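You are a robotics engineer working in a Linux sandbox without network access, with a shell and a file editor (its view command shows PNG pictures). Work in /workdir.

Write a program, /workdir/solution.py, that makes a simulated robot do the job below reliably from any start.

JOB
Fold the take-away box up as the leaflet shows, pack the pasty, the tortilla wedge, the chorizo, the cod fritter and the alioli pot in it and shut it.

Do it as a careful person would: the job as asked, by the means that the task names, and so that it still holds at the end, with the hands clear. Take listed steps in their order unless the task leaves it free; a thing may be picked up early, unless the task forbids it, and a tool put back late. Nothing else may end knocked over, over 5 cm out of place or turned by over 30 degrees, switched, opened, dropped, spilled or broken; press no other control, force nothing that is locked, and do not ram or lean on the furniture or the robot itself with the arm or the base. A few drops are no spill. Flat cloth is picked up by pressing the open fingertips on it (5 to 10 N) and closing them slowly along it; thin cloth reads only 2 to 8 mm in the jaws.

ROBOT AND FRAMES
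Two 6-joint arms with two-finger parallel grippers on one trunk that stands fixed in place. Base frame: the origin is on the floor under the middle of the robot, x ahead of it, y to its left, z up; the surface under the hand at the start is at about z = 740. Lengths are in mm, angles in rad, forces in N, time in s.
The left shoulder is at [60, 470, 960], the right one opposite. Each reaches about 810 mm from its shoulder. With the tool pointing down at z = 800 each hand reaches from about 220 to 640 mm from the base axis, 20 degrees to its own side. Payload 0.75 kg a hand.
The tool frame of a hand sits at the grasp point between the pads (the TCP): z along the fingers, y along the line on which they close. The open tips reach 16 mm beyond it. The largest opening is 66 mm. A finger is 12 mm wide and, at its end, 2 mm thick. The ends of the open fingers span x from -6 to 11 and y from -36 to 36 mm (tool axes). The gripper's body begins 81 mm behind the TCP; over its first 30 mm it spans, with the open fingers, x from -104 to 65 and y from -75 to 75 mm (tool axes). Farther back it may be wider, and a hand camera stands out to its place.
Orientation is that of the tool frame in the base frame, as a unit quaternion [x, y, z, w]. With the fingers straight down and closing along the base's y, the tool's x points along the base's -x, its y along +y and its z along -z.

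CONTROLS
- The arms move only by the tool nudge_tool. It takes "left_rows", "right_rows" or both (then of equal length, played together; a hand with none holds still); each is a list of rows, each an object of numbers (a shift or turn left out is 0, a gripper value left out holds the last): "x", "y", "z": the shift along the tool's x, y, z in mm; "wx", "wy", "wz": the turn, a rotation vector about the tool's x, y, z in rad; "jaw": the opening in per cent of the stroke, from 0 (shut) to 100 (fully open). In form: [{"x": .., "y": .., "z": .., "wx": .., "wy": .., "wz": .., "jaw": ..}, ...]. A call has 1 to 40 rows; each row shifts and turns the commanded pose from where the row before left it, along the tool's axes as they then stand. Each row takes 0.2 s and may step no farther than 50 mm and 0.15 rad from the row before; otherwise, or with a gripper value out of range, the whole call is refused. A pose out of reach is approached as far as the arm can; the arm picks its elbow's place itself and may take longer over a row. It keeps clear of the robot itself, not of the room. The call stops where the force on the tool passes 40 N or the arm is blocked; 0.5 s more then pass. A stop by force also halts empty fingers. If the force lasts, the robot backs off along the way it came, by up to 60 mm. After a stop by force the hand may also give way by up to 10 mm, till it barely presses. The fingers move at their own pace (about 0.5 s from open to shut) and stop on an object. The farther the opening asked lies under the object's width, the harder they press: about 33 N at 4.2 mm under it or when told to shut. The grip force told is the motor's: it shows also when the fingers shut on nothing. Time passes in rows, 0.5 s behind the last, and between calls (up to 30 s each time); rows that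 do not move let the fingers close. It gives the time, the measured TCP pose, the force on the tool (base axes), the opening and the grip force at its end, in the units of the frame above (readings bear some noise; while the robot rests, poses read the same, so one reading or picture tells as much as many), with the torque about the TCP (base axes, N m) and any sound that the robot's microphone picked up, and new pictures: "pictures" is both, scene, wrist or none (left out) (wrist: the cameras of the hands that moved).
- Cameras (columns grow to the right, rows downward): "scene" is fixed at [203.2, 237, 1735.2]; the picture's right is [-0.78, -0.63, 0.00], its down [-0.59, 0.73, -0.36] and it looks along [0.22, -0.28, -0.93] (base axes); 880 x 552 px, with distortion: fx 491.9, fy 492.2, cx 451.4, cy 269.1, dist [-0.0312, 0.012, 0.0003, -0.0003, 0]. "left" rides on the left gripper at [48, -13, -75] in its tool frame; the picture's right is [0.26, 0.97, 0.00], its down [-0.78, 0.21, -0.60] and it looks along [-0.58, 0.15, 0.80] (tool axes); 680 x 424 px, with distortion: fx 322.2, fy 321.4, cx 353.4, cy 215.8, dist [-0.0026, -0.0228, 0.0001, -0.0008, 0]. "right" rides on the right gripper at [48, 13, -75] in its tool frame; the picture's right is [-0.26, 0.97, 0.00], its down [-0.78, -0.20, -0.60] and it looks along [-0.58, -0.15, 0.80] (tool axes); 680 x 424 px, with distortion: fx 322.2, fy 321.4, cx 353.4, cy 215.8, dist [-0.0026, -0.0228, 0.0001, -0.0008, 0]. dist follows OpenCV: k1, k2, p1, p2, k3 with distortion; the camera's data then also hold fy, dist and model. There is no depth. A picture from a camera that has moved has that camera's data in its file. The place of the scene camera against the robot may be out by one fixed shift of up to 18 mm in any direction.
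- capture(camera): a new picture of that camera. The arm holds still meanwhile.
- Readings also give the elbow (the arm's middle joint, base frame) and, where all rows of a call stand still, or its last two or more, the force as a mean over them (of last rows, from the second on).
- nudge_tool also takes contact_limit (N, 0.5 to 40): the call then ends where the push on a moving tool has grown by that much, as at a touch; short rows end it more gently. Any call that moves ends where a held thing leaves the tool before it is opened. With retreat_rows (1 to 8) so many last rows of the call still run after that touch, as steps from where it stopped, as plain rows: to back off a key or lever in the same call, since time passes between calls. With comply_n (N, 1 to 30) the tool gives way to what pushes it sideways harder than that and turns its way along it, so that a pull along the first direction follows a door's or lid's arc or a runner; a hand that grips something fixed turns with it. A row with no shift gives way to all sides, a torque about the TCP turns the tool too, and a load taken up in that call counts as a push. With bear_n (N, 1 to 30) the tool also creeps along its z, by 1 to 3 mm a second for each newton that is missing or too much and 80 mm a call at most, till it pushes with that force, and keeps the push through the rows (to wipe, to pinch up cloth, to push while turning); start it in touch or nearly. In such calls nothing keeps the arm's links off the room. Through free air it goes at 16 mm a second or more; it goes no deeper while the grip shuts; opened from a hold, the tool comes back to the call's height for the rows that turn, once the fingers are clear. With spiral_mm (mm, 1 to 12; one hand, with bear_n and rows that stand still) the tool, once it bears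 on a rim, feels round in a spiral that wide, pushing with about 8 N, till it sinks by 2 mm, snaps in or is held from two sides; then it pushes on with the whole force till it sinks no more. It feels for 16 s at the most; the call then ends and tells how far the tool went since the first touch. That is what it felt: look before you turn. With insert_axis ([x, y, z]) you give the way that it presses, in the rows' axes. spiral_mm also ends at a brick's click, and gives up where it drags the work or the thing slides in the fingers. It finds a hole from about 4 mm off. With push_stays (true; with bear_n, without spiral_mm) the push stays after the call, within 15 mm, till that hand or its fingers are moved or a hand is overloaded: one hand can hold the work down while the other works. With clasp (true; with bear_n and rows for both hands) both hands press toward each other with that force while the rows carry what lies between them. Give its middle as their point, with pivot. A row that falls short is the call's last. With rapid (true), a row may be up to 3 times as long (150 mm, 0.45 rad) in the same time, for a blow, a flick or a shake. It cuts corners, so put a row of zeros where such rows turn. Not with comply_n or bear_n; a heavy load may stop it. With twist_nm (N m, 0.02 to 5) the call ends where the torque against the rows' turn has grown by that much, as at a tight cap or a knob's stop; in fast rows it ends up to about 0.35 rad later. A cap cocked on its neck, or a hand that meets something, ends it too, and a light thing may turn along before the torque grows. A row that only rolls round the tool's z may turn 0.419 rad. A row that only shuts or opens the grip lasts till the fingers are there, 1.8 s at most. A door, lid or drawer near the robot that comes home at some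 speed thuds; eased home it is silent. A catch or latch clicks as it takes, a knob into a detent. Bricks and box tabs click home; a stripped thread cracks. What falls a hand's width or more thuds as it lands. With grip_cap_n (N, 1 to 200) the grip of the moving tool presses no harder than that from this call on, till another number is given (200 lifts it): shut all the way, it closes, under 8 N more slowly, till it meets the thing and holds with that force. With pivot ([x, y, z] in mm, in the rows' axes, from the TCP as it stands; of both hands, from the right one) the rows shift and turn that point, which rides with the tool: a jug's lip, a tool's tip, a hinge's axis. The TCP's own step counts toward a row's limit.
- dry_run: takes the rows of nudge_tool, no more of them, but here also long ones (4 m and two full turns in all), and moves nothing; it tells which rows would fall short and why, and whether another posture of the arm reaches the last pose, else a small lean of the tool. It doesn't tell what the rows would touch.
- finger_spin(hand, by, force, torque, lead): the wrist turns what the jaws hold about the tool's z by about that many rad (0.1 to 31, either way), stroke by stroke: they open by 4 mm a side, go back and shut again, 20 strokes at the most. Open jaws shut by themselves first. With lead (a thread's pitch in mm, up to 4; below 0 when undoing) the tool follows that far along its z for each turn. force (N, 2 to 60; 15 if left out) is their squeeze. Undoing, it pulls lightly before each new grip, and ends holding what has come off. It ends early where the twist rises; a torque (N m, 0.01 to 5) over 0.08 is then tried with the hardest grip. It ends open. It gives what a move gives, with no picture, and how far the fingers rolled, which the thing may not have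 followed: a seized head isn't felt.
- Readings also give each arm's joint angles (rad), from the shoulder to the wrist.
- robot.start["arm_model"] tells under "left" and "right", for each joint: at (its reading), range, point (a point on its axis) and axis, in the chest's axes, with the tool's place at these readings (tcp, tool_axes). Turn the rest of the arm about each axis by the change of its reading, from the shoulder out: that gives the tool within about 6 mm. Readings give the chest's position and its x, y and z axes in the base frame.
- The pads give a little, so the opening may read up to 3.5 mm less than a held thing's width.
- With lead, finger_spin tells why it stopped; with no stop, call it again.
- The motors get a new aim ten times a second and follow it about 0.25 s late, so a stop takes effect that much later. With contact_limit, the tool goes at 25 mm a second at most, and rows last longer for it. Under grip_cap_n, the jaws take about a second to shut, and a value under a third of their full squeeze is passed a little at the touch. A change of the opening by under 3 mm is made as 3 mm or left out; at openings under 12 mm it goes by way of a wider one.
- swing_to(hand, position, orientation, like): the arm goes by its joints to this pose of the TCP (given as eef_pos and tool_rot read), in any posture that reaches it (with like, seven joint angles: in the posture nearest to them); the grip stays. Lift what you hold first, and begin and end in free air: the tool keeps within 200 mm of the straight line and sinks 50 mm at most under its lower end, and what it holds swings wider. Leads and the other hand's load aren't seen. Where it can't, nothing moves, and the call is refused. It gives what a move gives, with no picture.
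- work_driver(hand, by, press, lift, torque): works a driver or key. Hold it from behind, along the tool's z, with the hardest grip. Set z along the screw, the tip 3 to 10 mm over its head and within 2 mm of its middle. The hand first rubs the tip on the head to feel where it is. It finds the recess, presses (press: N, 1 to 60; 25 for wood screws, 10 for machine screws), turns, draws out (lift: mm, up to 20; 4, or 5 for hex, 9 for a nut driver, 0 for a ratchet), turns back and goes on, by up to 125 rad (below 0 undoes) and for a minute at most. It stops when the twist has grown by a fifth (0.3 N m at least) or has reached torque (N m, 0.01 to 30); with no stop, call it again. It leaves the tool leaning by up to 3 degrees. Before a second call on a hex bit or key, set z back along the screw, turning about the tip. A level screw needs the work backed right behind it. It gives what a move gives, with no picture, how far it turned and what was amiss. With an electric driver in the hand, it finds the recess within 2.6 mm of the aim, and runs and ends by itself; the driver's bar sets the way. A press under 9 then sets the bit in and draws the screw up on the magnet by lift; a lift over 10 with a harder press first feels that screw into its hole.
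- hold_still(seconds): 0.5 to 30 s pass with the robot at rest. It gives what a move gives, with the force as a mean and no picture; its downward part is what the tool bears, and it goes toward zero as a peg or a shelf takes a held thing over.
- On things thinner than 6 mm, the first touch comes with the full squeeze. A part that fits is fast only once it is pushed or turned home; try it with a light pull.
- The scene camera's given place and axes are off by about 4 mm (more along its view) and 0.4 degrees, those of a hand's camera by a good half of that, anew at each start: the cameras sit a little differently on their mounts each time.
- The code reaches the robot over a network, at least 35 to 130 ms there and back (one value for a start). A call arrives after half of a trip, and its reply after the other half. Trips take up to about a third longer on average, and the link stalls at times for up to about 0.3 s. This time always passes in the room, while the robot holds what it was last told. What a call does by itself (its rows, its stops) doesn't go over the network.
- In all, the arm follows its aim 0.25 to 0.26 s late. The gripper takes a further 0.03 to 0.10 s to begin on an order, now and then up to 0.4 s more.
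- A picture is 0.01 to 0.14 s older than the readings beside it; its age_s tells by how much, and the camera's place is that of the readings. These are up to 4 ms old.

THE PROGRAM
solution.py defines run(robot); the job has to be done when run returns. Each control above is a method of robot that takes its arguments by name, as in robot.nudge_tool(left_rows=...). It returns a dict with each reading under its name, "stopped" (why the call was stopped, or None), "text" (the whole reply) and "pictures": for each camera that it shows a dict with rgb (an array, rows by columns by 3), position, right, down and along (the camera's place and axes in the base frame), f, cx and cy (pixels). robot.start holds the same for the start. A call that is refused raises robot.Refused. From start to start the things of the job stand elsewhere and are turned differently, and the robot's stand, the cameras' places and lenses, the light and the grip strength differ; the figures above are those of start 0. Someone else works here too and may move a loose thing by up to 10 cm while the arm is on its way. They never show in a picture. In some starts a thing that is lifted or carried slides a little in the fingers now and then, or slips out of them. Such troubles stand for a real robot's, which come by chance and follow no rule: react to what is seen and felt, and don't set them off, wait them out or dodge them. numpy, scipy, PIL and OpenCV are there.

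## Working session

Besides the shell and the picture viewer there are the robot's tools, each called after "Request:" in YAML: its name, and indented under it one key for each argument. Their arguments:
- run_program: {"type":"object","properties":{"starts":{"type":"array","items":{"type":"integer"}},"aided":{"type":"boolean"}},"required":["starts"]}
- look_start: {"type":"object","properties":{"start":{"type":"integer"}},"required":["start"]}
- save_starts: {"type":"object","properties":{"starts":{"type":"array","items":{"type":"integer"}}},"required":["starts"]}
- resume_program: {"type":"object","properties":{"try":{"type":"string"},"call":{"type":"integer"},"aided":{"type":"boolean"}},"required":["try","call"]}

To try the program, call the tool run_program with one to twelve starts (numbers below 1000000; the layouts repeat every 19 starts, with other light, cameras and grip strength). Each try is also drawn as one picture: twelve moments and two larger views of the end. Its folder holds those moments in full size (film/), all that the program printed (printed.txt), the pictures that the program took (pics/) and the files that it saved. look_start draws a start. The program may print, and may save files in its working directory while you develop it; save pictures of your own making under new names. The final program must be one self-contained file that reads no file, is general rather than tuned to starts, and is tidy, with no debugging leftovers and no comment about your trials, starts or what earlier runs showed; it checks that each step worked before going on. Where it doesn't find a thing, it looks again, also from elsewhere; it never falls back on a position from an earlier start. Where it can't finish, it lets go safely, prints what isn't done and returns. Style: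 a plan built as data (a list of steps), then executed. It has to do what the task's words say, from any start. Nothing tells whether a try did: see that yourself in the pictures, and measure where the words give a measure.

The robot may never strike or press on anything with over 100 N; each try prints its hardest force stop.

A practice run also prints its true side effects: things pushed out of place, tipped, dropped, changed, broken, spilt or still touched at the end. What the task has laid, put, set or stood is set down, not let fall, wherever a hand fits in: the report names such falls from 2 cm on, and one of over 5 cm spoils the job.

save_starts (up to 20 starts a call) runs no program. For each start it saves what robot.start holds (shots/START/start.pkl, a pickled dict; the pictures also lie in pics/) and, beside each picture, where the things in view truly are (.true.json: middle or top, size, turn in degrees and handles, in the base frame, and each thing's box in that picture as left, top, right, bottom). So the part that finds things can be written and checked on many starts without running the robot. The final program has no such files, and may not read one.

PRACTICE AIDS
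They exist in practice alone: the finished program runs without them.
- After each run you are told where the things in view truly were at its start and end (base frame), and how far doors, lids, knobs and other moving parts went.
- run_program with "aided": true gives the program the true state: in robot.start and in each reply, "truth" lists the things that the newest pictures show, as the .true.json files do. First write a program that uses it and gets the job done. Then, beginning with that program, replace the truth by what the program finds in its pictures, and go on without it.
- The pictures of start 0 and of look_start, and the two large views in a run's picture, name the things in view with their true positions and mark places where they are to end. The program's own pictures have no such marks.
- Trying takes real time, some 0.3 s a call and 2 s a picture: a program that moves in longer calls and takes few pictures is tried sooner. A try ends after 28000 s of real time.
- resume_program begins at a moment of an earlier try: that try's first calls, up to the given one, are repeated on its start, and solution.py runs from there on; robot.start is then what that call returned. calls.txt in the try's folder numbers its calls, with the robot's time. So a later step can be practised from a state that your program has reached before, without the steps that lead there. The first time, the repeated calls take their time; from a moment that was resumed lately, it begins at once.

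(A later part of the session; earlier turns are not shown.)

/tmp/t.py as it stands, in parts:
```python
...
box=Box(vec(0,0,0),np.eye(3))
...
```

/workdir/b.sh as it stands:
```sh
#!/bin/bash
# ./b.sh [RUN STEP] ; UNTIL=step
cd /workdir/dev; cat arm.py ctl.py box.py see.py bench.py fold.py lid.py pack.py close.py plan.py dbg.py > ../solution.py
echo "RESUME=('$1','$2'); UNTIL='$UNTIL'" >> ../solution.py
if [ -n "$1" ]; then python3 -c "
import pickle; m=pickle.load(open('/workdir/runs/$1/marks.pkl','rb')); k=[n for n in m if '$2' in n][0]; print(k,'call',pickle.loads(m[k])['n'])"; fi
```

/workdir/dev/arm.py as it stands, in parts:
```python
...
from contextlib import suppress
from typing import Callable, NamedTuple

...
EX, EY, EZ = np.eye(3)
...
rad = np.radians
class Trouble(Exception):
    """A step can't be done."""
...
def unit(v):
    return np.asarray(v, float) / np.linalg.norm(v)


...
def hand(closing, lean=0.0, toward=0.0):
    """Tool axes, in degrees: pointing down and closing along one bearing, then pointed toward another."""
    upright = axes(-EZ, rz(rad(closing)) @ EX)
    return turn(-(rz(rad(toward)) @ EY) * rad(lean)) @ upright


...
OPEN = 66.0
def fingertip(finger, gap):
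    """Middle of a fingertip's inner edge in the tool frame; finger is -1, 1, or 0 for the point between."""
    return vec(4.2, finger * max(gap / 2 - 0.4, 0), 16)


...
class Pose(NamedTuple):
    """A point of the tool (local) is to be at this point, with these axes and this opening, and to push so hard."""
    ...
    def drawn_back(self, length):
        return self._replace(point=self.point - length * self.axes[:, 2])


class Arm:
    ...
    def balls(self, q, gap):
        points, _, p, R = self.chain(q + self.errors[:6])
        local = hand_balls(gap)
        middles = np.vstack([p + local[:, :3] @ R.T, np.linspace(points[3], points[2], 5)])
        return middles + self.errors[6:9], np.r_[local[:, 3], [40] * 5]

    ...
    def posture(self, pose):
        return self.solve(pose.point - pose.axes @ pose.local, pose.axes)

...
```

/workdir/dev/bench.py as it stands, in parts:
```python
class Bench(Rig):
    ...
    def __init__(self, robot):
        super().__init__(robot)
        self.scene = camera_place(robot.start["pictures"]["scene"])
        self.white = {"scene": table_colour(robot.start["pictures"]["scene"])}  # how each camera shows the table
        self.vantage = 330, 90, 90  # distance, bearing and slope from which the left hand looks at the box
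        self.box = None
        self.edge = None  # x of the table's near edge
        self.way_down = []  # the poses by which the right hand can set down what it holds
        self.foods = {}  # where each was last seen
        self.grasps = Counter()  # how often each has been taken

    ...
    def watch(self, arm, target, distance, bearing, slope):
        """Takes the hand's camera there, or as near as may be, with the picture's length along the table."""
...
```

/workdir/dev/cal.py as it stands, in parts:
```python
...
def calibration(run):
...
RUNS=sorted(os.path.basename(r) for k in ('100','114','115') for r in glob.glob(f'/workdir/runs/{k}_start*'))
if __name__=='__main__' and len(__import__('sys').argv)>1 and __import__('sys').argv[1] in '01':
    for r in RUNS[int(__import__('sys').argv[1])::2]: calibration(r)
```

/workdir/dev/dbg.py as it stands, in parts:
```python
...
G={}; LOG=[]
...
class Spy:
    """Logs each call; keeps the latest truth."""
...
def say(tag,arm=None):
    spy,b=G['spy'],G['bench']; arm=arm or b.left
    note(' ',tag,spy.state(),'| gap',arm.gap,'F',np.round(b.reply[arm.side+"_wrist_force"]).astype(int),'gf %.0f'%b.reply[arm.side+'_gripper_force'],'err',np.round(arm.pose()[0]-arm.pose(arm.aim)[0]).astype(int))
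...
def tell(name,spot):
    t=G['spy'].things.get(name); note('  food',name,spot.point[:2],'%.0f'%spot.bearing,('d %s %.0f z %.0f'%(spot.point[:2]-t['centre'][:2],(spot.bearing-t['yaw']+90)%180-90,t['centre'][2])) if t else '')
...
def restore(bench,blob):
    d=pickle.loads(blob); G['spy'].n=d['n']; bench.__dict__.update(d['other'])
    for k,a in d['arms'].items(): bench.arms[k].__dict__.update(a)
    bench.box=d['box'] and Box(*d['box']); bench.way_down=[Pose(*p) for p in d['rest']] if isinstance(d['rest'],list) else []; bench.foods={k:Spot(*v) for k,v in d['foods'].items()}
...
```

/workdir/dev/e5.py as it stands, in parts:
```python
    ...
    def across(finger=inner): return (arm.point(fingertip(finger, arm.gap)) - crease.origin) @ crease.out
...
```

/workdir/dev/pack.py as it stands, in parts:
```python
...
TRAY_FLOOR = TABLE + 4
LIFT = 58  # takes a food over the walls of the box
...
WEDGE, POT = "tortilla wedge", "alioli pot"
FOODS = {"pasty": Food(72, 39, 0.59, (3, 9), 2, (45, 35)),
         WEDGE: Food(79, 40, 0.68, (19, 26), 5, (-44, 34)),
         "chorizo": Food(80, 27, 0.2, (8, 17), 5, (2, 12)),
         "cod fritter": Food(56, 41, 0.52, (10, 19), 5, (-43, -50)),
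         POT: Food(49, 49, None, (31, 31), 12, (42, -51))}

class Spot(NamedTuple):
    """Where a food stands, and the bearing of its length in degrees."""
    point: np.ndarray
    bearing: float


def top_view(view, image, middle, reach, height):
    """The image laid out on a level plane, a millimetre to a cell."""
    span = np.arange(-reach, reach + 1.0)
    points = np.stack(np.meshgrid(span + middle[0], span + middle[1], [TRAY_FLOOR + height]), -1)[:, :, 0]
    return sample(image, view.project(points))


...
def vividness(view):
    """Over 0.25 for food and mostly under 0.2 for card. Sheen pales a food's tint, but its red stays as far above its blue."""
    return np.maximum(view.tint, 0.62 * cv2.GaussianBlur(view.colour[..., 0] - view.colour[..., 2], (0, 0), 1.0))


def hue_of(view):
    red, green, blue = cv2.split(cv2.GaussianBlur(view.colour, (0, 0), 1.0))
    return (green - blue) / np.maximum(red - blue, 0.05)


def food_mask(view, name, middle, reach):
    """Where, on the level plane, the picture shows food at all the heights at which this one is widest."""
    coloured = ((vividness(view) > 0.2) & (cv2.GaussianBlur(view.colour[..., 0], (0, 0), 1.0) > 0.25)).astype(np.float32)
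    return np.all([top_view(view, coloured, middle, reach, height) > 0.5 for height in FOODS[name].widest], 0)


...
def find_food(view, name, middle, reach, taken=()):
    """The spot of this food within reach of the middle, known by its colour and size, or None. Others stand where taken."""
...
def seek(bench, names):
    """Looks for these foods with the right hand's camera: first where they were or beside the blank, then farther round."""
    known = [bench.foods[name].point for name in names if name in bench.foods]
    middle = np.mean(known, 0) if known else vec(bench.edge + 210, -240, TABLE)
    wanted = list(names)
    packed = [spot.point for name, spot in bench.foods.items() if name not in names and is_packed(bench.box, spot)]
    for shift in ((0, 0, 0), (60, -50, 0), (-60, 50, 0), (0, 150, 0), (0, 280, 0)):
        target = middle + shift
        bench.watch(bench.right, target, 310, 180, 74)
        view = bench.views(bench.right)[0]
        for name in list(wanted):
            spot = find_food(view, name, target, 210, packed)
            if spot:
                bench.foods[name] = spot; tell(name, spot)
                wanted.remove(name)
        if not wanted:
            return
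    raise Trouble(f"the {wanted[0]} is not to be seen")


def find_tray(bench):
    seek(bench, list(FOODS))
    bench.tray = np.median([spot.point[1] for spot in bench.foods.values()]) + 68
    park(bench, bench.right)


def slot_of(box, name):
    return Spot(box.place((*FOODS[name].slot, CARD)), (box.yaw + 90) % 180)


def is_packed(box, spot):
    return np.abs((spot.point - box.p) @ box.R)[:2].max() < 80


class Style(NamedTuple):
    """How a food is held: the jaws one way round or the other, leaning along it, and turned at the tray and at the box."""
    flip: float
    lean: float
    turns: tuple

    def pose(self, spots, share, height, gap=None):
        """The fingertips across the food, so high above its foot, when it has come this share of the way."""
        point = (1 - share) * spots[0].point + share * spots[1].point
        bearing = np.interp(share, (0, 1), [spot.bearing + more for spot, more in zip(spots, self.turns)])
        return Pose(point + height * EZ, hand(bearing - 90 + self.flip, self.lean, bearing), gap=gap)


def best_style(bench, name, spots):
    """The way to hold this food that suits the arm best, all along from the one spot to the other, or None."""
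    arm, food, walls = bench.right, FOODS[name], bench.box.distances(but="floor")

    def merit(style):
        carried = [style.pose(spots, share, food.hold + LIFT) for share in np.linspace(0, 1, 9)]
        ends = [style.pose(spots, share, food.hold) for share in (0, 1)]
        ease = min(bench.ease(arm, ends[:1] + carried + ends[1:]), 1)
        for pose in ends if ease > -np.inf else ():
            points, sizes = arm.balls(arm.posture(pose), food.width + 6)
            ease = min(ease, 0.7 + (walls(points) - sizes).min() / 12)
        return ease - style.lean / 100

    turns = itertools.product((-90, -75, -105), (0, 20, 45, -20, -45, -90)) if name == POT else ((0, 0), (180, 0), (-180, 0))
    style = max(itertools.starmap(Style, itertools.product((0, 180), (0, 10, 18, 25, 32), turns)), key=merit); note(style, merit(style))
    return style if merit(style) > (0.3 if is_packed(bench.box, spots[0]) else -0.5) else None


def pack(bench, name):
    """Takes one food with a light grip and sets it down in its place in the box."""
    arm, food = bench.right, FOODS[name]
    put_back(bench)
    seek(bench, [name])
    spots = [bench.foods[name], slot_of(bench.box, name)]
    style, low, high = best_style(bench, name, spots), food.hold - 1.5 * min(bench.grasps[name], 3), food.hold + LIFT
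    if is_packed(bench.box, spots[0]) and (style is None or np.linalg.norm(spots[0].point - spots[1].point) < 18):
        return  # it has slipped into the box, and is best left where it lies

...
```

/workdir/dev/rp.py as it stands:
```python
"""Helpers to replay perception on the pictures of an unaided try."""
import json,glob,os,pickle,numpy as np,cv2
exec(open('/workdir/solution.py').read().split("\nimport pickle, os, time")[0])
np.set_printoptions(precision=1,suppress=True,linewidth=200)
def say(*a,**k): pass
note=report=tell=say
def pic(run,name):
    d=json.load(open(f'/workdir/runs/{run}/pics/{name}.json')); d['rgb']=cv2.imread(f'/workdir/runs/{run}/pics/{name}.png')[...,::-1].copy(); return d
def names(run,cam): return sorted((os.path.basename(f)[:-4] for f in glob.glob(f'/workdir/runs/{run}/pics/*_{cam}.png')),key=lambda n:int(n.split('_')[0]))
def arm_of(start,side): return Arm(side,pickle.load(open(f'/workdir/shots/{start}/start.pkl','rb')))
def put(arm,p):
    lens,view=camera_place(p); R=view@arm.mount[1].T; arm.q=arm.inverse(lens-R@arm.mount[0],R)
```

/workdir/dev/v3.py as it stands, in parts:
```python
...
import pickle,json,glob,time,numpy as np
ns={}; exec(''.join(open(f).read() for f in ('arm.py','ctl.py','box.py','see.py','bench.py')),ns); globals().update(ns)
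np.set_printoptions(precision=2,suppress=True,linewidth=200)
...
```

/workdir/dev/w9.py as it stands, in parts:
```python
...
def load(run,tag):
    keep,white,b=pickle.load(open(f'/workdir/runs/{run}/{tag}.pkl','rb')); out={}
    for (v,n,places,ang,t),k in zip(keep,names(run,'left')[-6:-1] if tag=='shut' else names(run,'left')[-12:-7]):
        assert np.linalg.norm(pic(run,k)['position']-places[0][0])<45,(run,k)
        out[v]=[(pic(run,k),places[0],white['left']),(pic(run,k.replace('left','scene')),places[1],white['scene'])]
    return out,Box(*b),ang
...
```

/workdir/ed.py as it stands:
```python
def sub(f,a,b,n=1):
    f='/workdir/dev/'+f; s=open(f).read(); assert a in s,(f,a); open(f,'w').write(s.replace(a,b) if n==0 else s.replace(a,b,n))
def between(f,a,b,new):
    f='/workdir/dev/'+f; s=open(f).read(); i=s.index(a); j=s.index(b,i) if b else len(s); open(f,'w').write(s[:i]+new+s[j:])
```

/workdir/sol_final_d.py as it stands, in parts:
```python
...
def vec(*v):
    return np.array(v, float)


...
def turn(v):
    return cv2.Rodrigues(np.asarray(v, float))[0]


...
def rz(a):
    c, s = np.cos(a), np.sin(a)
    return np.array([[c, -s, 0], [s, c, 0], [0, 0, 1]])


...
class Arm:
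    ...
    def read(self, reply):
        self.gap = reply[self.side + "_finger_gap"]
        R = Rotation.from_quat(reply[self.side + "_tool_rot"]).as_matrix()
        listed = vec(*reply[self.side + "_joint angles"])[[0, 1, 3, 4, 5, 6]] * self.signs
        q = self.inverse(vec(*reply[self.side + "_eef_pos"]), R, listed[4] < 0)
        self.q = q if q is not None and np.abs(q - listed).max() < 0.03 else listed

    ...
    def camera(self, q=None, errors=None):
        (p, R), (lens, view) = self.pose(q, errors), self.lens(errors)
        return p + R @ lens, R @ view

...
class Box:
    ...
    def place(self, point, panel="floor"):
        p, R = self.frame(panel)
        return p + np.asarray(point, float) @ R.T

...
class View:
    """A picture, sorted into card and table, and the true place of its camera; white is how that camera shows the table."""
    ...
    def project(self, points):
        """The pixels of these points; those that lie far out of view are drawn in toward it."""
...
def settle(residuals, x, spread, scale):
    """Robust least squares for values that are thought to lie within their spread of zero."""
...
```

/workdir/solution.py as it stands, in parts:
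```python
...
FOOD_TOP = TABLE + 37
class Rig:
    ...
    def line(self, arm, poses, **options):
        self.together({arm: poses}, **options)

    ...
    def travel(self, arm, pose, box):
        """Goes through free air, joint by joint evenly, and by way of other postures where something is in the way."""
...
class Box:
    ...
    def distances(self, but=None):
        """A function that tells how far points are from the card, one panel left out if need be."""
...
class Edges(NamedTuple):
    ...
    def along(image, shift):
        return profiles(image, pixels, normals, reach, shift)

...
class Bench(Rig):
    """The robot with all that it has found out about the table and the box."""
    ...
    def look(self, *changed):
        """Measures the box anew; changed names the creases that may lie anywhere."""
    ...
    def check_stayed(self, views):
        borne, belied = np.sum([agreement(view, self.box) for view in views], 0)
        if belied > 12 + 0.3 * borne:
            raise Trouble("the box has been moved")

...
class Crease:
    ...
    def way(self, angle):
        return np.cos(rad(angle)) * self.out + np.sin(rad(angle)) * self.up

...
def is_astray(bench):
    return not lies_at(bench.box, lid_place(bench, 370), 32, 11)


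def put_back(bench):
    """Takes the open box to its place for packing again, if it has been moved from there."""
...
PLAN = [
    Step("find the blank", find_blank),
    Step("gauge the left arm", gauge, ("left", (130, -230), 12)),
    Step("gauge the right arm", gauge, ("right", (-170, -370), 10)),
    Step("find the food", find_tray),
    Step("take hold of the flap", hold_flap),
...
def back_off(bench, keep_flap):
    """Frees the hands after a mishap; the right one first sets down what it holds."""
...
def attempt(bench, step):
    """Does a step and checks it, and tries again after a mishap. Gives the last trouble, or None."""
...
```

```bash
cd /workdir && python3 - <<'EOF'
from ed import *
sub('pack.py','''class Spot(NamedTuple):''','''WEDGE_CORNERS = vec(*((x, y, z) for x, y in ((48, -5), (48, 5), (-27, -20), (-27, 20), (-31, 0)) for z in (-13, 13)))
SURVEY = (0, 0, 0), (60, -50, 0), (-60, 50, 0), (0, 150, 0), (0, 280, 0)  # where to look, from where a food is thought to be


class Spot(NamedTuple):''')
sub('pack.py','''    for shift in ((0, 0, 0), (60, -50, 0), (-60, 50, 0), (0, 150, 0), (0, 280, 0)):
''','''    for shift in SURVEY:
''')
sub('pack.py','''    bench.tray = np.median''','''    bench.served = dict(bench.foods)
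    bench.tray = np.median''')
sub('bench.py','''        self.foods = {}  # where each was last seen
''','''        self.served, self.foods = {}, {}  # where each food was first seen, and where last
''')
sub('pack.py','''def slot_of(box, name):''','''def wedge_patch(view):
    """The picture's largest patch of the wedge's yellow, as an image; blank where there is none."""
    yellow = (cv2.GaussianBlur(hue_of(view), (0, 0), 1.0) > 0.63) & (view.colour[..., 0] - view.colour[..., 2] > 0.14)
    labels = cv2.connectedComponents(cv2.morphologyEx(yellow.astype(np.uint8), cv2.MORPH_OPEN, np.ones((5, 5))))[1]
    sizes = np.bincount(labels[labels > 0], minlength=1)
    return np.float32((labels == sizes.argmax()) & (sizes.max() > 500))


def fit_wedge(views, point):
    """The middle and axes that give the wedge its outline in all these views, or None."""
    ways = np.array([rz(angle)[:2, 0] for angle in np.arange(0, 2 * np.pi, np.pi / 12)]).T
    outlines = [(view, np.argwhere(wedge_patch(view))[:, ::-1]) for view in views]
    bounds = [(view, (pixels @ ways).max(0)) for view, pixels in outlines if len(pixels)]
    if len(bounds) < 2:
        return None
    fits = []
    for start in Rotation.create_group("I").as_matrix():
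        def misfit(x):
            corners = point + x[:3] + WEDGE_CORNERS @ (turn(x[3:]) @ start).T
            return np.concatenate([(view.project(corners) @ ways).max(0) - bound for view, bound in bounds])

        x = np.zeros(6)
        for scale in (20, 3):
            x = settle(misfit, x, vec(60, 60, 40, 1, 1, 1), scale)
        fits.append((np.minimum(np.abs(misfit(x)), 10).mean(), point + x[:3], turn(x[3:]) @ start))
    off, middle, R = min(fits, key=lambda fit: fit[0]); note('  wedge fit %.1f' % off, middle, 'long', np.round(R[:, 0] * 100), 'wide', np.round(R[:, 1] * 100))
    return (middle, R) if off < 4 else None


def measure_wedge(bench):
    """Finds the wedge however it has come to rest: its middle and axes, or None."""
    for shift in SURVEY:
        target = bench.foods[WEDGE].point + shift
        bench.watch(bench.right, target, 310, 180, 74)
        view = bench.views(bench.right)[0]
        cells = np.argwhere(top_view(view, wedge_patch(view), target, 210, 20) > 0.5)[:, ::-1]
        if len(cells) > 500:
            point, views = vec(*(cells.mean(0) + target[:2] - 210), TRAY_FLOOR + 20), []
            for bearing in (180, 270, 0):
                bench.watch(bench.right, point, 250, bearing, 68)
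                views += bench.views(bench.right)
            found = fit_wedge(views, point)
            if found:
                return found
    return None


def slot_of(box, name):''')
EOF
cat > dev/x3.py <<'EOF'
exec(open('/workdir/dev/cal.py').read().split("if __name__")[0])
import time
note=print
view=calibration('119_start506'); t=time.time()
print(fit_wedge([view(n+'_right') for n in ('377','379','381')],vec(395,-110,764)) is not None,time.time()-t)
fit_wedge([view(n+'_right') for n in ('346','350','352')],vec(395,-250,764))
EOF
python3 dev/x3.py
```

```text
  wedge fit 1.7 [ 408.6 -123.6  771.1] long [-26.   0.  97.] wide [-96.   7. -26.]
True 0.4178791046142578
  wedge fit 2.4 [ 394.7 -261.1  751.8] long [ -2. 100.   7.] wide [100.   2.  -8.]
```

```bash
cd /workdir && python3 - <<'EOF'
from ed import *
between('pack.py','class Style(NamedTuple):',None,'''class Style(NamedTuple):
    """How a food is held: the jaws one way round or the other, and at each end of the way leaning along it and turned."""
    flip: float
    leans: tuple
    turns: tuple

    def pose(self, spots, share, height, gap=None):
        """The fingertips across the food, so high above its foot, when it has come this share of the way."""
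        point = (1 - share) * spots[0].point + share * spots[1].point
        bearing = np.interp(share, (0, 1), [spot.bearing + more for spot, more in zip(spots, self.turns)])
        return Pose(point + height * EZ, hand(bearing - 90 + self.flip, np.interp(share, (0, 1), self.leans), bearing), gap=gap)

    def overlooking(self, spots, share, height, gap=OPEN):
        return self.pose(spots, share, height, gap)._replace(local=fingertip(0, 0) - 15 * EX)


def best_style(bench, name, spots, leans=None, turns=None):
    """The way to hold this food that suits the arm best, all along from the one spot to the other, or None."""
    arm, food, walls = bench.right, FOODS[name], bench.box.distances(but="floor")

    def merit(style):
        carried = [style.pose(spots, share, food.hold + LIFT) for share in np.linspace(0, 1, 9)]
        ends = [style.pose(spots, share, food.hold) for share in (0, 1)]
        ease = min(bench.ease(arm, ends[:1] + carried + ends[1:]), 1)
        for pose in ends if ease > -np.inf else ():
            points, sizes = arm.balls(arm.posture(pose), food.width + 6)
            ease = min(ease, 0.7 + (walls(points) - sizes).min() / 12)
        return ease - style.leans[0] / 100

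    leans = leans or [(lean, lean) for lean in (0, 10, 18, 25, 32)]
    turns = turns or (itertools.product((-90, -75, -105), (0, 20, 45, -20, -45, -90)) if name == POT else ((0, 0), (180, 0), (-180, 0)))
    style = max(itertools.starmap(Style, itertools.product((0, 180), leans, turns)), key=merit); note(style, merit(style))
    return style if merit(style) > (0.3 if is_packed(bench.box, spots[0]) else -0.5) else None


def carry(bench, name, spots, style, low):
    """Comes down on a food, takes it with a light grip, sets it down at the second spot and rises from it."""
    arm, food, at = bench.right, FOODS[name], partial(style.pose, spots)
    high = food.hold + LIFT
    bench.line(arm, [at(0, low + 10)], step=10)
    bench.line(arm, [at(0, low)] * 2, step=4); say('down', arm)
    bench.line(arm, [at(0, low, 0)] * 10, grip_cap_n=4); say('shut', arm)
    bench.grasps[name] += 1
    if not 0.45 * food.width < arm.gap < food.width + 6:
        raise Trouble(f"the {name} is not in the hand")
    bench.way_down = [at(0, high), at(0, low)]
    bench.line(arm, [at(0, high)], step=10); say('lifted', arm)
    bench.line(arm, [at(share, high) for share in np.linspace(0, 1, 9)[1:]], step=15); say('over', arm)
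    bench.check_stayed(bench.views(bench.left, "both"))
    if arm.gap < 0.4 * food.width:
        raise Trouble(f"the {name} has left the hand")
    bench.foods[name], bench.way_down = spots[1], []
    bench.line(arm, [at(1, low + 10)], step=10, loose=True)
    bench.line(arm, [at(1, low + 1)] * 2, step=3, loose=True); say('set', arm)
    away = [at(1, high), style.overlooking(spots, 1, high + 5)]
    bench.line(arm, [at(1, low + 1, arm.gap + 12)] * 4 + away, step=10, grip_cap_n=200); say('free', arm)


def right_wedge(bench):
    """Lays the wedge flat on the tray again, if it has come to stand on end or to lean."""
    found, hold = measure_wedge(bench), FOODS[WEDGE].hold
    if found is None:
        return
    middle, (along, across, _) = found[0], found[1].T
    bench.foods[WEDGE] = Spot(vec(*middle[:2], TRAY_FLOOR), np.degrees(np.arctan2(along[1], along[0])) % 180)
    if abs(along[2]) < 0.45 or abs(across[2]) > 0.7:
        return
    toward = np.cross(across, EZ)
    toward *= -np.sign(toward @ along * along[2])  # the way in which its lower end is to swing
    served = bench.served[WEDGE]
    spots = [Spot(middle - (hold + 4) * EZ, np.degrees(np.arctan2(toward[1], toward[0]))), served._replace(point=served.point + 4 * EZ)]
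    turns = itertools.product((0, 180) if abs(unit(toward) @ along) < 0.3 else (0,), (-360, -180, 0, 180, 360))
    style = best_style(bench, WEDGE, spots, [(-25, 33), (-12, 33), (0, 33), (-25, 22)], turns)
    if style is None:
        raise Trouble(f"the {WEDGE} is out of reach")
    bench.travel(bench.right, style.pose(spots, 0, 0, 56).drawn_back(100), bench.box)
    carry(bench, WEDGE, spots, style, hold)


def pack(bench, name):
    """Finds one food, looks at it from close by, and carries it to its place in the box."""
    arm, food = bench.right, FOODS[name]
    put_back(bench)
    if name == WEDGE and bench.grasps[name]:
        right_wedge(bench)
    seek(bench, [name])
    spots = [bench.foods[name], slot_of(bench.box, name)]
    style = best_style(bench, name, spots)
    if is_packed(bench.box, spots[0]) and (style is None or np.linalg.norm(spots[0].point - spots[1].point) < 18):
        return  # it has slipped into the box, and is best left where it lies

    def hover():
        if style is None:
            raise Trouble(f"the {name} is out of reach")
        bench.travel(arm, style.overlooking(spots, 0, food.hold + LIFT + 5), bench.box)

    hover()
    spots[1] = slot_of(bench.look(), name)
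    if is_astray(bench):
        raise Trouble("the box has been moved")
    for _ in range(3):
        before, seen = spots[0], find_food(bench.views(arm)[0], name, spots[0].point, 90)
        if seen is None:
            raise Trouble(f"the {name} is no longer there")
        turned = (seen.bearing - before.bearing + 90) % 180 - 90
        spots[0] = bench.foods[name] = Spot(seen.point, before.bearing + turned); tell(name, seen)
        if np.linalg.norm(seen.point - before.point) < 8:
            break
        style = best_style(bench, name, spots)
        hover()
    bench.line(arm, [style.overlooking(spots, 0, FOOD_TOP - TRAY_FLOOR + 7, min(food.width + 13, OPEN))], step=10)
    seen = find_food(bench.views(arm)[0], name, spots[0].point, 50); note('  close', name, seen and seen.point - spots[0].point)
    if seen is None or np.linalg.norm(seen.point - spots[0].point) > 10:  # a fingertip would come down on it
        raise Trouble(f"the {name} is no longer under the hand")
    carry(bench, name, spots, style, food.hold - 1.5 * min(bench.grasps[name], 3))
    view = bench.views(arm)[0]
    seen = find_food(view, name, spots[1].point, 90)
    if seen and is_packed(bench.box, seen):
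        bench.foods[name] = seen; tell(name, seen)
    elif name == POT or food_mask(view, name, spots[1].point, 6).mean() < 0.6:
        raise Trouble(f"the {name} is not to be seen in the box")
''')
sub('arm.py','from typing import','from functools import partial\nfrom typing import')
sub('pack.py','''    bench.travel(bench.right, style.pose(spots, 0, 0, 56).drawn_back(100), bench.box)
''','''    bench.travel(bench.right, style.pose(spots, 0, 100, 56), bench.box)
''')
EOF
cat > dev/e25.py <<'EOF'
def run(robot):
    spy=G['spy']=Spy(robot); r=robot.start
    spy.start=pickle.load(open('/workdir/shots/0/start.pkl','rb')); bench=G['bench']=Bench(spy)
    restore(bench,pickle.load(open(f'/workdir/runs/{RESUME[0]}/marks.pkl','rb'))['pack the tortilla wedge']); bench.reply=r; bench.served=dict(bench.foods)
    name=WEDGE; arm=bench.right; rng=np.random.default_rng(SEED)
    def truth():
        t=spy.things[name]; return f"{np.round(t['centre'])} tilt {t['tilt']} z {t['foot_top_z']}"
    def drop(offset,share,moving):
        """Takes it offset mm toward its tip and opens the jaws at this share of the way."""
        middle,R=measure_wedge(bench); bench.foods[name]=Spot(vec(*middle[:2],TRAY_FLOOR),90); seek(bench,[name]); s=bench.foods[name]; way=rz(rad(s.bearing))@EX; way*=np.sign(way@R[:,0])
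        spots=[s._replace(point=s.point+offset*way),slot_of(bench.box,name)]; st=best_style(bench,name,spots)
        bench.travel(arm,st.pose(spots,0,70,53),bench.box); bench.line(arm,[st.pose(spots,0,5)]*2,step=8); bench.line(arm,[st.pose(spots,0,5,0)]*10,grip_cap_n=4)
        bench.line(arm,[st.pose(spots,0,63)],step=10,loose=True)
        bench.line(arm,[st.pose(spots,share,63)]+[st.pose(spots,share+moving,63,45)]*4,step=15,loose=True)
        bench.line(arm,[st.pose(spots,share+moving,110,66)],grip_cap_n=200,loose=True); bench.grasps[name]=1; bench.foods[name]=bench.served[name]
    try:
        for case in CASES:
            note('== drop',case)
            try:
                drop(*case); spy.capture(camera='scene'); found=measure_wedge(bench); print(case,'->',truth(),'| fit',found and (np.round(found[0]),np.round(found[1][2],2)))
                put_back(bench); right_wedge(bench); seek(bench,[name]); print('     then',truth())
            except Trouble as e: print('  TROUBLE',e,truth()); back_off(bench,False); break
        else:
            for step in PLAN[-5:][:STEPS]:
                note('==',step.name)
                if attempt(bench,step): print('GAVE UP'); break
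            else: print('DONE',truth())
    except Exception: print(traceback.format_exc()[-500:])
    finally: open('log.txt','w').write(''.join(LOG)); pickle.dump(spy.log,open('log.pkl','wb'))
EOF
./b.sh 108_start320 'pack the tortilla'; cat dev/e25.py >> solution.py; echo "SEED=1; STEPS=1; CASES=[(0,.15,.1),(18,.3,.1),(26,.3,0),(26,.35,.2),(32,.3,.1)]" >> solution.py; python3 -c "import ast;ast.parse(open('solution.py').read())"
```

```text
pack the tortilla wedge call 321
```

Request:
resume_program:
  try: "108_start320"
  call: 321
  aided: true

```text
start 320: the program ran to its end; ended at 1401 s after 212 calls; force stops 0; side effects: none; picture: runs/121_start320/film.png
truly, at the start (base frame, mm): take-away box middle [420.0, 213.0, 741.0], turned 169.0 degrees; pasty middle [278.0, -305.0, 754.0], turned -86.0 degrees; take-away box inside top [419.0, 212.0, 743.0], turned 169.0 degrees; tortilla wedge middle [340.0, -305.0, 757.0], turned -90.0 degrees; chorizo middle [402.0, -305.0, 756.0], turned -96.0 degrees; cod fritter middle [460.0, -305.0, 758.0], turned -82.0 degrees; alioli pot middle [522.0, -305.0, 759.0], turned -90.0 degrees; take-away box right back ear middle [278.0, 113.0, 741.0], turned to 0.0 degrees (shut 90.0, open 0.0); take-away box right lid wing middle [265.0, -11.0, 741.0], turned to 0.0 degrees (shut 90.0, open 0.0); take-away box back wall middle [396.0, 90.0, 741.0], turned to -0.0 degrees (shut 90.0, open 0.0); take-away box lid middle [374.0, -29.0, 741.0], turned to 0.0 degrees (shut 90.0, open 0.0); black order tray middle [400.0, -305.0, 746.0], turned -90.0 degrees; take-away box lid flap middle [353.0, -143.0, 741.0], turned to 0.0 degrees (shut 90.0, open 0.0); take-away box right side middle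 [301.0, 236.0, 741.0], turned to 0.0 degrees (shut 90.0, open 0.0); take-away box left lid wing middle [483.0, -52.0, 741.0], turned to 0.0 degrees (shut 90.0, open 0.0); take-away box left back ear middle [515.0, 68.0, 741.0], turned to 0.0 degrees (shut 90.0, open 0.0)
truly, at the end (base frame, mm): take-away box middle [383.0, 21.0, 741.0], turned -2.0 degrees; pasty middle [333.0, -17.0, 753.0], turned -91.0 degrees; take-away box inside top [383.0, 22.0, 743.0], turned -2.0 degrees; tortilla wedge middle [422.0, -13.0, 756.0], turned -94.0 degrees; chorizo middle [413.0, -306.0, 756.0], turned -96.0 degrees; cod fritter middle [470.0, -306.0, 758.0], turned -82.0 degrees; alioli pot middle [531.0, -306.0, 759.0], turned -90.0 degrees; take-away box wall top middle [380.0, -78.0, 790.0], turned to 80.6 degrees (shut 90.0, open 0.0); take-away box inner wall middle [380.0, -74.0, 767.0], turned to 98.4 degrees (shut 90.0, open 0.0); take-away box front wall middle [380.0, -81.0, 766.0], turned to 89.5 degrees (shut 90.0, open 0.0); take-away box right side middle [480.0, 18.0, 766.0], turned to 88.7 degrees (shut 90.0, open 0.0); take-away box left side middle [286.0, 23.0, 766.0], turned to 88.7 degrees (shut 90.0, open 0.0); take-away box right back ear middle [455.0, 118.0, 766.0], turned to 87.7 degrees (shut 90.0, open 0.0); take-away box lid flap middle [391.0, 312.0, 894.0], turned to 69.9 degrees (shut 90.0, open 0.0); take-away box back wall middle [386.0, 146.0, 748.0], turned to 14.8 degrees (shut 90.0, open 0.0); take-away box left back ear middle [315.0, 124.0, 766.0], turned to 82.4 degrees (shut 90.0, open 0.0)
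truly, parts that move: take-away box right back ear turns from 90 (shut) to 0 (open) degrees: 0 at the start, -9.7 to 155 on the way, 87.7 at the end; take-away box right lid wing turns from 90 (shut) to 0 (open) degrees: 0 at the start, 0 to 157.3 on the way, 90.4 at the end; take-away box back wall turns from 90 (shut) to 0 (open) degrees: -0 at the start, -0.1 to 47.3 on the way, 14.8 at the end; take-away box lid turns from 90 (shut) to 0 (open) degrees: 0 at the start, 0 to 57.7 on the way, 24.4 at the end; take-away box lid flap turns from 90 (shut) to 0 (open) degrees: 0 at the start, -13.2 to 123.7 on the way, 69.9 at the end; take-away box right side turns from 90 (shut) to 0 (open) degrees: 0 at the start, 0 to 140.5 on the way, 88.7 at the end; take-away box left lid wing turns from 90 (shut) to 0 (open) degrees: 0 at the start, 0 to 161.7 on the way, 96 at the end; take-away box left back ear turns from 90 (shut) to 0 (open) degrees: 0 at the start, -0.9 to 143.9 on the way, 82.4 at the end
(0, 0.15, 0.1) -> [ 354. -263.  762.] tilt 8 z [744.0, 781.0] | fit (array([ 356., -270.,  759.]), array([ 0.2, -0. , -1. ]))
     then [ 354. -263.  762.] tilt 8 z [744.0, 781.0]
(18, 0.3, 0.1) -> [ 375. -190.  753.] tilt 0 z [740.0, 766.0] | fit (array([ 375., -197.,  750.]), array([ 0.2,  0. , -1. ]))
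     then [ 375. -190.  753.] tilt 0 z [740.0, 766.0]
(26, 0.3, 0) -> [ 387. -144.  753.] tilt 0 z [740.0, 766.0] | fit (array([ 387., -150.,  754.]), array([-0.1, -0.3, -0.9]))
     then [ 387. -144.  753.] tilt 0 z [740.0, 766.0]
(26, 0.35, 0.2) -> [ 393. -117.  776.] tilt 44 z [738.0, 815.0] | fit (array([ 394., -121.,  769.]), array([ 0.7,  0.1, -0.7]))
     then [ 345. -286.  757.] tilt 0 z [744.0, 770.0]
(32, 0.3, 0.1) -> [ 368. -210.  760.] tilt 10 z [740.0, 779.0] | fit (array([ 369., -216.,  761.]), array([-0.3,  0.1, -1. ]))
     then [ 368. -210.  760.] tilt 10 z [740.0, 779.0]
DONE [422. -13. 756.] tilt 0 z [743.0, 769.0]
```

```bash
cd /workdir; ls runs | tail -3; tail -c 200 solution.py; grep -v "^blob" runs/121_start320/log.txt | sed 's/blob [^;]*; //g' | grep -n "==\|fit\|Style\|down\|shut\|set \|lifted\|over\|STOP\|HEARD" | cut -c1-60,100-220 | head -60
```

```text
119_start510
119_start511
121_start320
ck.format_exc()[-500:])
    finally: open('log.txt','w').write(''.join(LOG)); pickle.dump(spy.log,open('log.pkl','wb'))
SEED=1; STEPS=1; CASES=[(0,.15,.1),(18,.3,.1),(26,.3,0),(26,.35,.2),(32,.3,.1)]
1:== drop (0, 0.15, 0.1)
2:  wedge fit 3.2 [ 345.7 -310.1  758.7] long [ 14.  88. -45
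3:Style(flip=180, leans=(10, 10), turns=(0, 0)) 0.8517043978
4:  wedge fit 2.0 [ 355.8 -270.1  758.5] long [-5. 98. 17.] 
5:  wedge fit 2.1 [ 356.1 -270.2  758.5] long [-5. 98. 19.] 
6:== drop (18, 0.3, 0.1)
7:  wedge fit 2.0 [ 356.  -270.1  758.5] long [-5. 98. 18.] 
8:Style(flip=180, leans=(10, 10), turns=(0, 0)) 0.8517043978
9:  wedge fit 2.0 [ 375.4 -197.3  749.8] long [-5. 99. 16.] 
10:  wedge fit 2.0 [ 375.5 -197.2  749.5] long [-5. 99. 15.]
11:== drop (26, 0.3, 0)
12:  wedge fit 2.0 [ 375.7 -197.3  749.8] long [-5. 99. 14.]
13:Style(flip=180, leans=(10, 10), turns=(0, 0)) 0.851704397
14:  wedge fit 2.0 [ 386.5 -150.1  753.6] long [-8. 99. -9.]
15:  wedge fit 1.9 [ 386.8 -150.2  752.7] long [-8. 99. -7.]
16:== drop (26, 0.35, 0.2)
17:  wedge fit 1.9 [ 386.9 -150.2  752.9] long [ -2. 100.  -
18:Style(flip=180, leans=(10, 10), turns=(0, 0)) 0.851704397
19:  wedge fit 1.4 [ 393.6 -120.9  769.1] long [-11.  69.  7
20:  [short 6]  wedge fit 1.4 [ 394.6 -120.9  769.6] long [-
21:Style(flip=0, leans=(-25, 33), turns=(0, -180)) 1.25
22:  down #463 box [382, 20, 741] y-182 t0 front=90 rim=81 l70 | gap 55.9 F [0 0 3] gf 0 err [-3 -2 -5]
23:  shut #464 box [382, 20, 741] y-182 t0 front=90 rim=81 l70 | gap 35.9 F [-2 -1  3] gf 5 err [-3 -4 -7]
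24:  lifted #465 box [382, 20, 741] y-182 t0 rim=81 front=90s=89 | gap 35.5 F [ 0  1 -7] gf 4 err [-1 -2 -4]
25:  over #466 box [382, 20, 741] y-182 t0 flap=70 rim=81 fr=90 | gap 35.4 F [0 0 2] gf 4 err [-1 -2 -3]
27:  set #469 box [382, 20, 741] y-182 t0 flap=70 front=90 r0 fbe=82 | gap 35.4 F [0 0 2] gf 3 err [ 1  0 -3]
29:== drop (32, 0.3, 0.1)
30:  wedge fit 2.1 [ 345.8 -293.2  753.3] long [12. 99.  9.]
31:Style(flip=180, leans=(10, 10), turns=(0, 0)) 0.851704397
32:  wedge fit 1.7 [ 368.7 -216.3  761.2] long [ -3.  97. -2
33:  wedge fit 1.7 [ 368.5 -216.1  761.2] long [ -2.  96. -2
34:== pack the tortilla wedge
35:  wedge fit 1.7 [ 368.8 -216.2  761.6] long [ -3.  96. -2
36:Style(flip=180, leans=(10, 10), turns=(0, 0)) 0.851704397
38:  down #525 box [382, 20, 741] y-182 t0 front=90 rim=81 l89 | gap 53.0 F [-3 -2  4] gf 0 err [-3  0 -2]
39:  shut #526 box [382, 20, 741] y-182 t0 front=90 rim=81 l89 | gap 29.4 F [-4 -4  3] gf 4 err [-3  0 -2]
40:  lifted #527 box [382, 20, 741] y-182 t0 rim=81 front=90w=90 | gap 29.4 F [ 1  0 -6] gf 4 err [-3  0 -2]
41:  over #528 box [382, 20, 741] y-182 t0 rim=81 ns=89 nfe=15 fbe=82 | gap 29.4 F [ -9 -10   1] gf 4 err [-1 -2 -2]
43:  set #531 box [382, 20, 741] y-182 t0 ns=89 liner=98 fro2 flap=70 | gap 29.2 F [-1 -2  5] gf 4 err [-4 -2 -3]
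```

View /workdir/runs/121_start320/film.png

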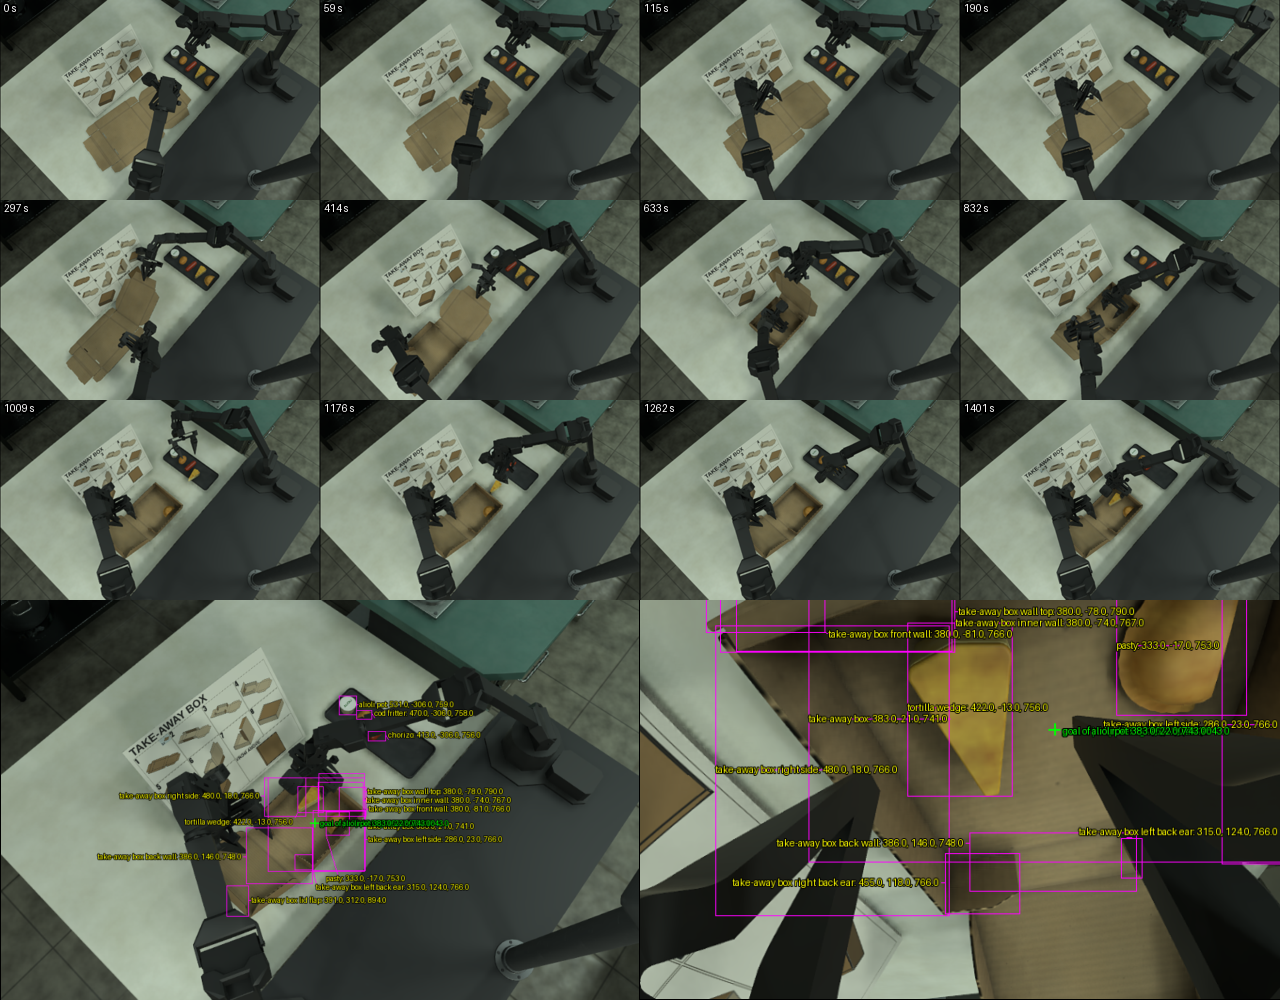

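```bash
cd /workdir && cat > dev/x4.py <<'EOF'
exec(open('/workdir/dev/cal.py').read().split("if __name__")[0])
import sys
from scipy.optimize import least_squares
def setup(mark):
    d=pickle.loads(pickle.load(open(f'/workdir/runs/{mark}/marks.pkl','rb'))['pack the tortilla wedge'])
    arm=arm_of(0,'right'); arm.__dict__.update(d['arms']['right']); white=d['other']['white']['right']
    def view(run,n):
        p=pic(run,n); put(arm,p); return View(p,arm.camera(),white)
    return view
def triples(run,view):
    """Groups of three views that look at one point from 250 mm."""
    V=[(n,view(run,n)) for n in names(run,'right') if int(n.split('_')[0])>321]; out=[]
    aim=lambda v:v.place[0]+v.place[1][:,2]*(764-v.place[0][2])/v.place[1][2,2]
    near=lambda v:abs(np.linalg.norm(aim(v)-v.place[0])-250)<45
    k=0
    while k<len(V)-2:
        g=V[k:k+3]
        if all(near(v) for n,v in g) and np.ptp([aim(v) for n,v in g],axis=0).max()<15: out.append((g,np.mean([aim(v) for n,v in g],0))); k+=3
        else: k+=1
    return out
if __name__=='__main__':
    view=setup('108_start320'); T=triples('121_start320',view); print(len(T))
    rows=[]; fits=[]
    for g,p in T:
        f=fit_wedge([v for n,v in g],p); fits.append(f); tiles=[]
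        for n,v in g:
            im=np.uint8(np.clip(v.colour[...,::-1]*170,0,255)).copy()
            cv2.drawContours(im,cv2.findContours(np.uint8(wedge_patch(v)),cv2.RETR_LIST,cv2.CHAIN_APPROX_NONE)[0],-1,(255,0,0),1)
            if f: cv2.polylines(im,[cv2.convexHull(np.int32(v.project(f[0]+WEDGE_CORNERS@f[1].T)))],True,(0,0,255),1)
            tiles.append(im[110:320,230:480])
        rows.append(np.hstack(tiles))
    sel=[rows[i] for i in (0,1,4,7,10,13)]
    cv2.imwrite('/tmp/x4.png',np.hstack([np.vstack(sel[:3]),np.vstack(sel[3:])]))
EOF
python3 dev/x4.py
```

```text
22
```

View /tmp/x4.png

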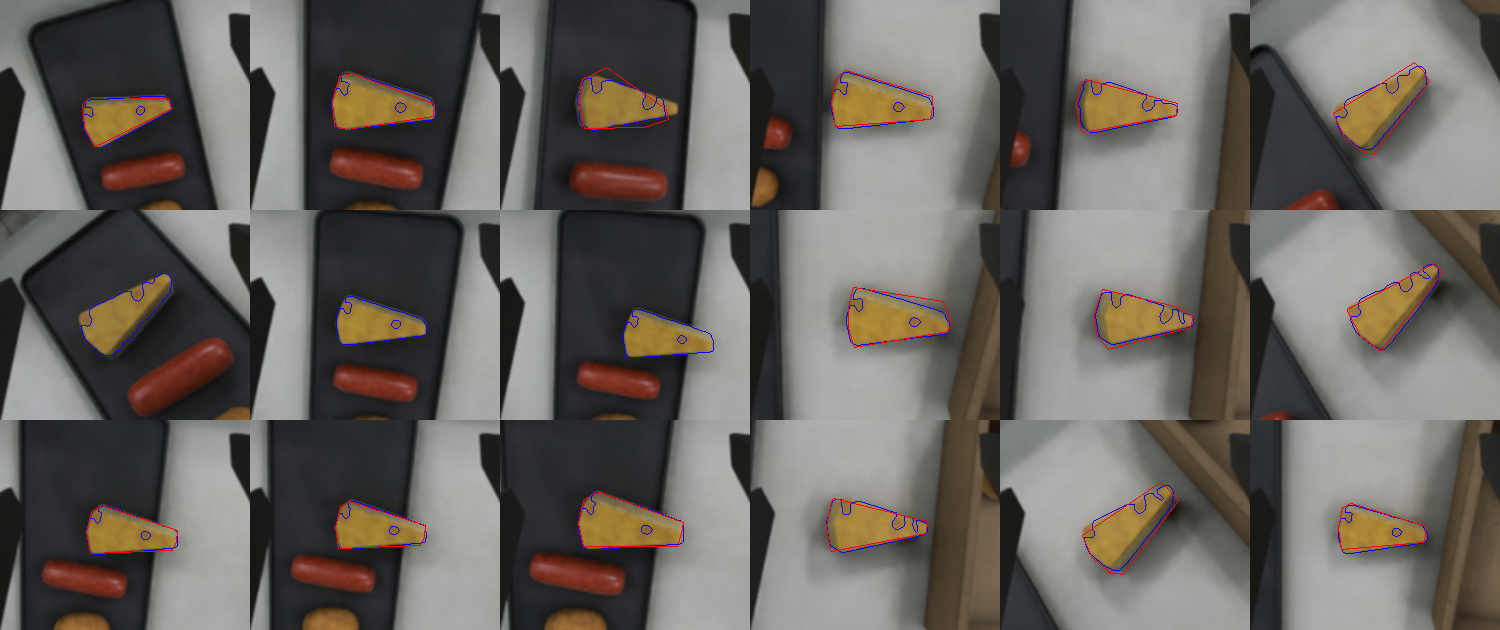

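```bash
cd /workdir && python3 - <<'EOF'
from ed import *
between('pack.py','''    yellow = (cv2.GaussianBlur(hue_of''','''    sizes = np.bincount(labels''','''    yellow = (cv2.GaussianBlur(hue_of(view), (0, 0), 1.0) > 0.63) & (view.colour[..., 0] - view.colour[..., 2] > 0.1)
    yellow = cv2.morphologyEx(yellow.astype(np.uint8), cv2.MORPH_OPEN, np.ones((5, 5)))
    browned = cv2.dilate(yellow, np.ones((11, 11))) & (vividness(view) > 0.26)
    labels = cv2.connectedComponents(yellow | browned)[1]
''')
sub('x4.py','''        if all(near(v) for n,v in g) and np.ptp([aim(v) for n,v in g],axis=0).max()<15:''','''        if all(near(v) for n,v in g) and np.ptp([aim(v) for n,v in g],axis=0).max()<15 and abs(g[0][1].place[1][2,2]+np.sin(rad(68)))<.012:''')
sub('x4.py',"for i in (0,1,4,7,10,13)","for i in (0,1,4,7,10,13)")
sub('x4.py',"    rows=[]; fits=[]","    note=print; rows=[]; fits=[]")
EOF
python3 dev/x4.py
```

```text
16
  wedge fit 1.9 [ 345.9 -312.1  753.4] long [-2. 99. 17.] wide [100.   2.   2.]
  wedge fit 1.7 [ 355.4 -270.4  759. ] long [-2. 99. 16.] wide [100.   2.   1.]
  wedge fit 1.7 [ 355.5 -270.5  758.8] long [-3. 99. 16.] wide [100.   3.   2.]
  wedge fit 1.7 [ 355.6 -270.5  758.8] long [-3. 98. 17.] wide [100.   3.   1.]
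  wedge fit 1.5 [ 375.1 -197.5  749.9] long [-2. 99. 13.] wide [100.   2.   3.]
  wedge fit 1.5 [ 375.  -197.6  750. ] long [-2. 99. 13.] wide [100.   2.   2.]
  wedge fit 1.5 [ 374.9 -197.6  750.3] long [-2. 99. 12.] wide [100.   2.   2.]
  wedge fit 1.3 [ 387.1 -150.8  750.2] long [-4. 99. 10.] wide [100.   4.   0.]
  wedge fit 1.4 [ 386.9 -150.6  750.5] long [-5. 99. 10.] wide [100.   5.  -0.]
  wedge fit 1.4 [ 387.  -150.9  749.9] long [-4. 99. 14.] wide [100.   4.   3.]
  wedge fit 1.5 [ 394.  -121.6  769.1] long [-11.  69.  72.] wide [-99.  -7.  -9.]
  wedge fit 1.4 [ 395.6 -122.7  769.8] long [-12.  69.  71.] wide [-99.  -5. -12.]
  wedge fit 1.6 [ 345.3 -293.5  753.9] long [13. 99.  7.] wide [ 99. -13.  -0.]
  wedge fit 1.4 [ 368.5 -216.8  760.6] long [ -3.  97. -24.] wide [99.  5.  9.]
  wedge fit 1.4 [ 368.6 -216.7  760.9] long [ -2.  97. -24.] wide [99.  5. 12.]
  wedge fit 1.2 [ 368.6 -216.8  760.2] long [ -3.  97. -23.] wide [100.   5.   8.]
```

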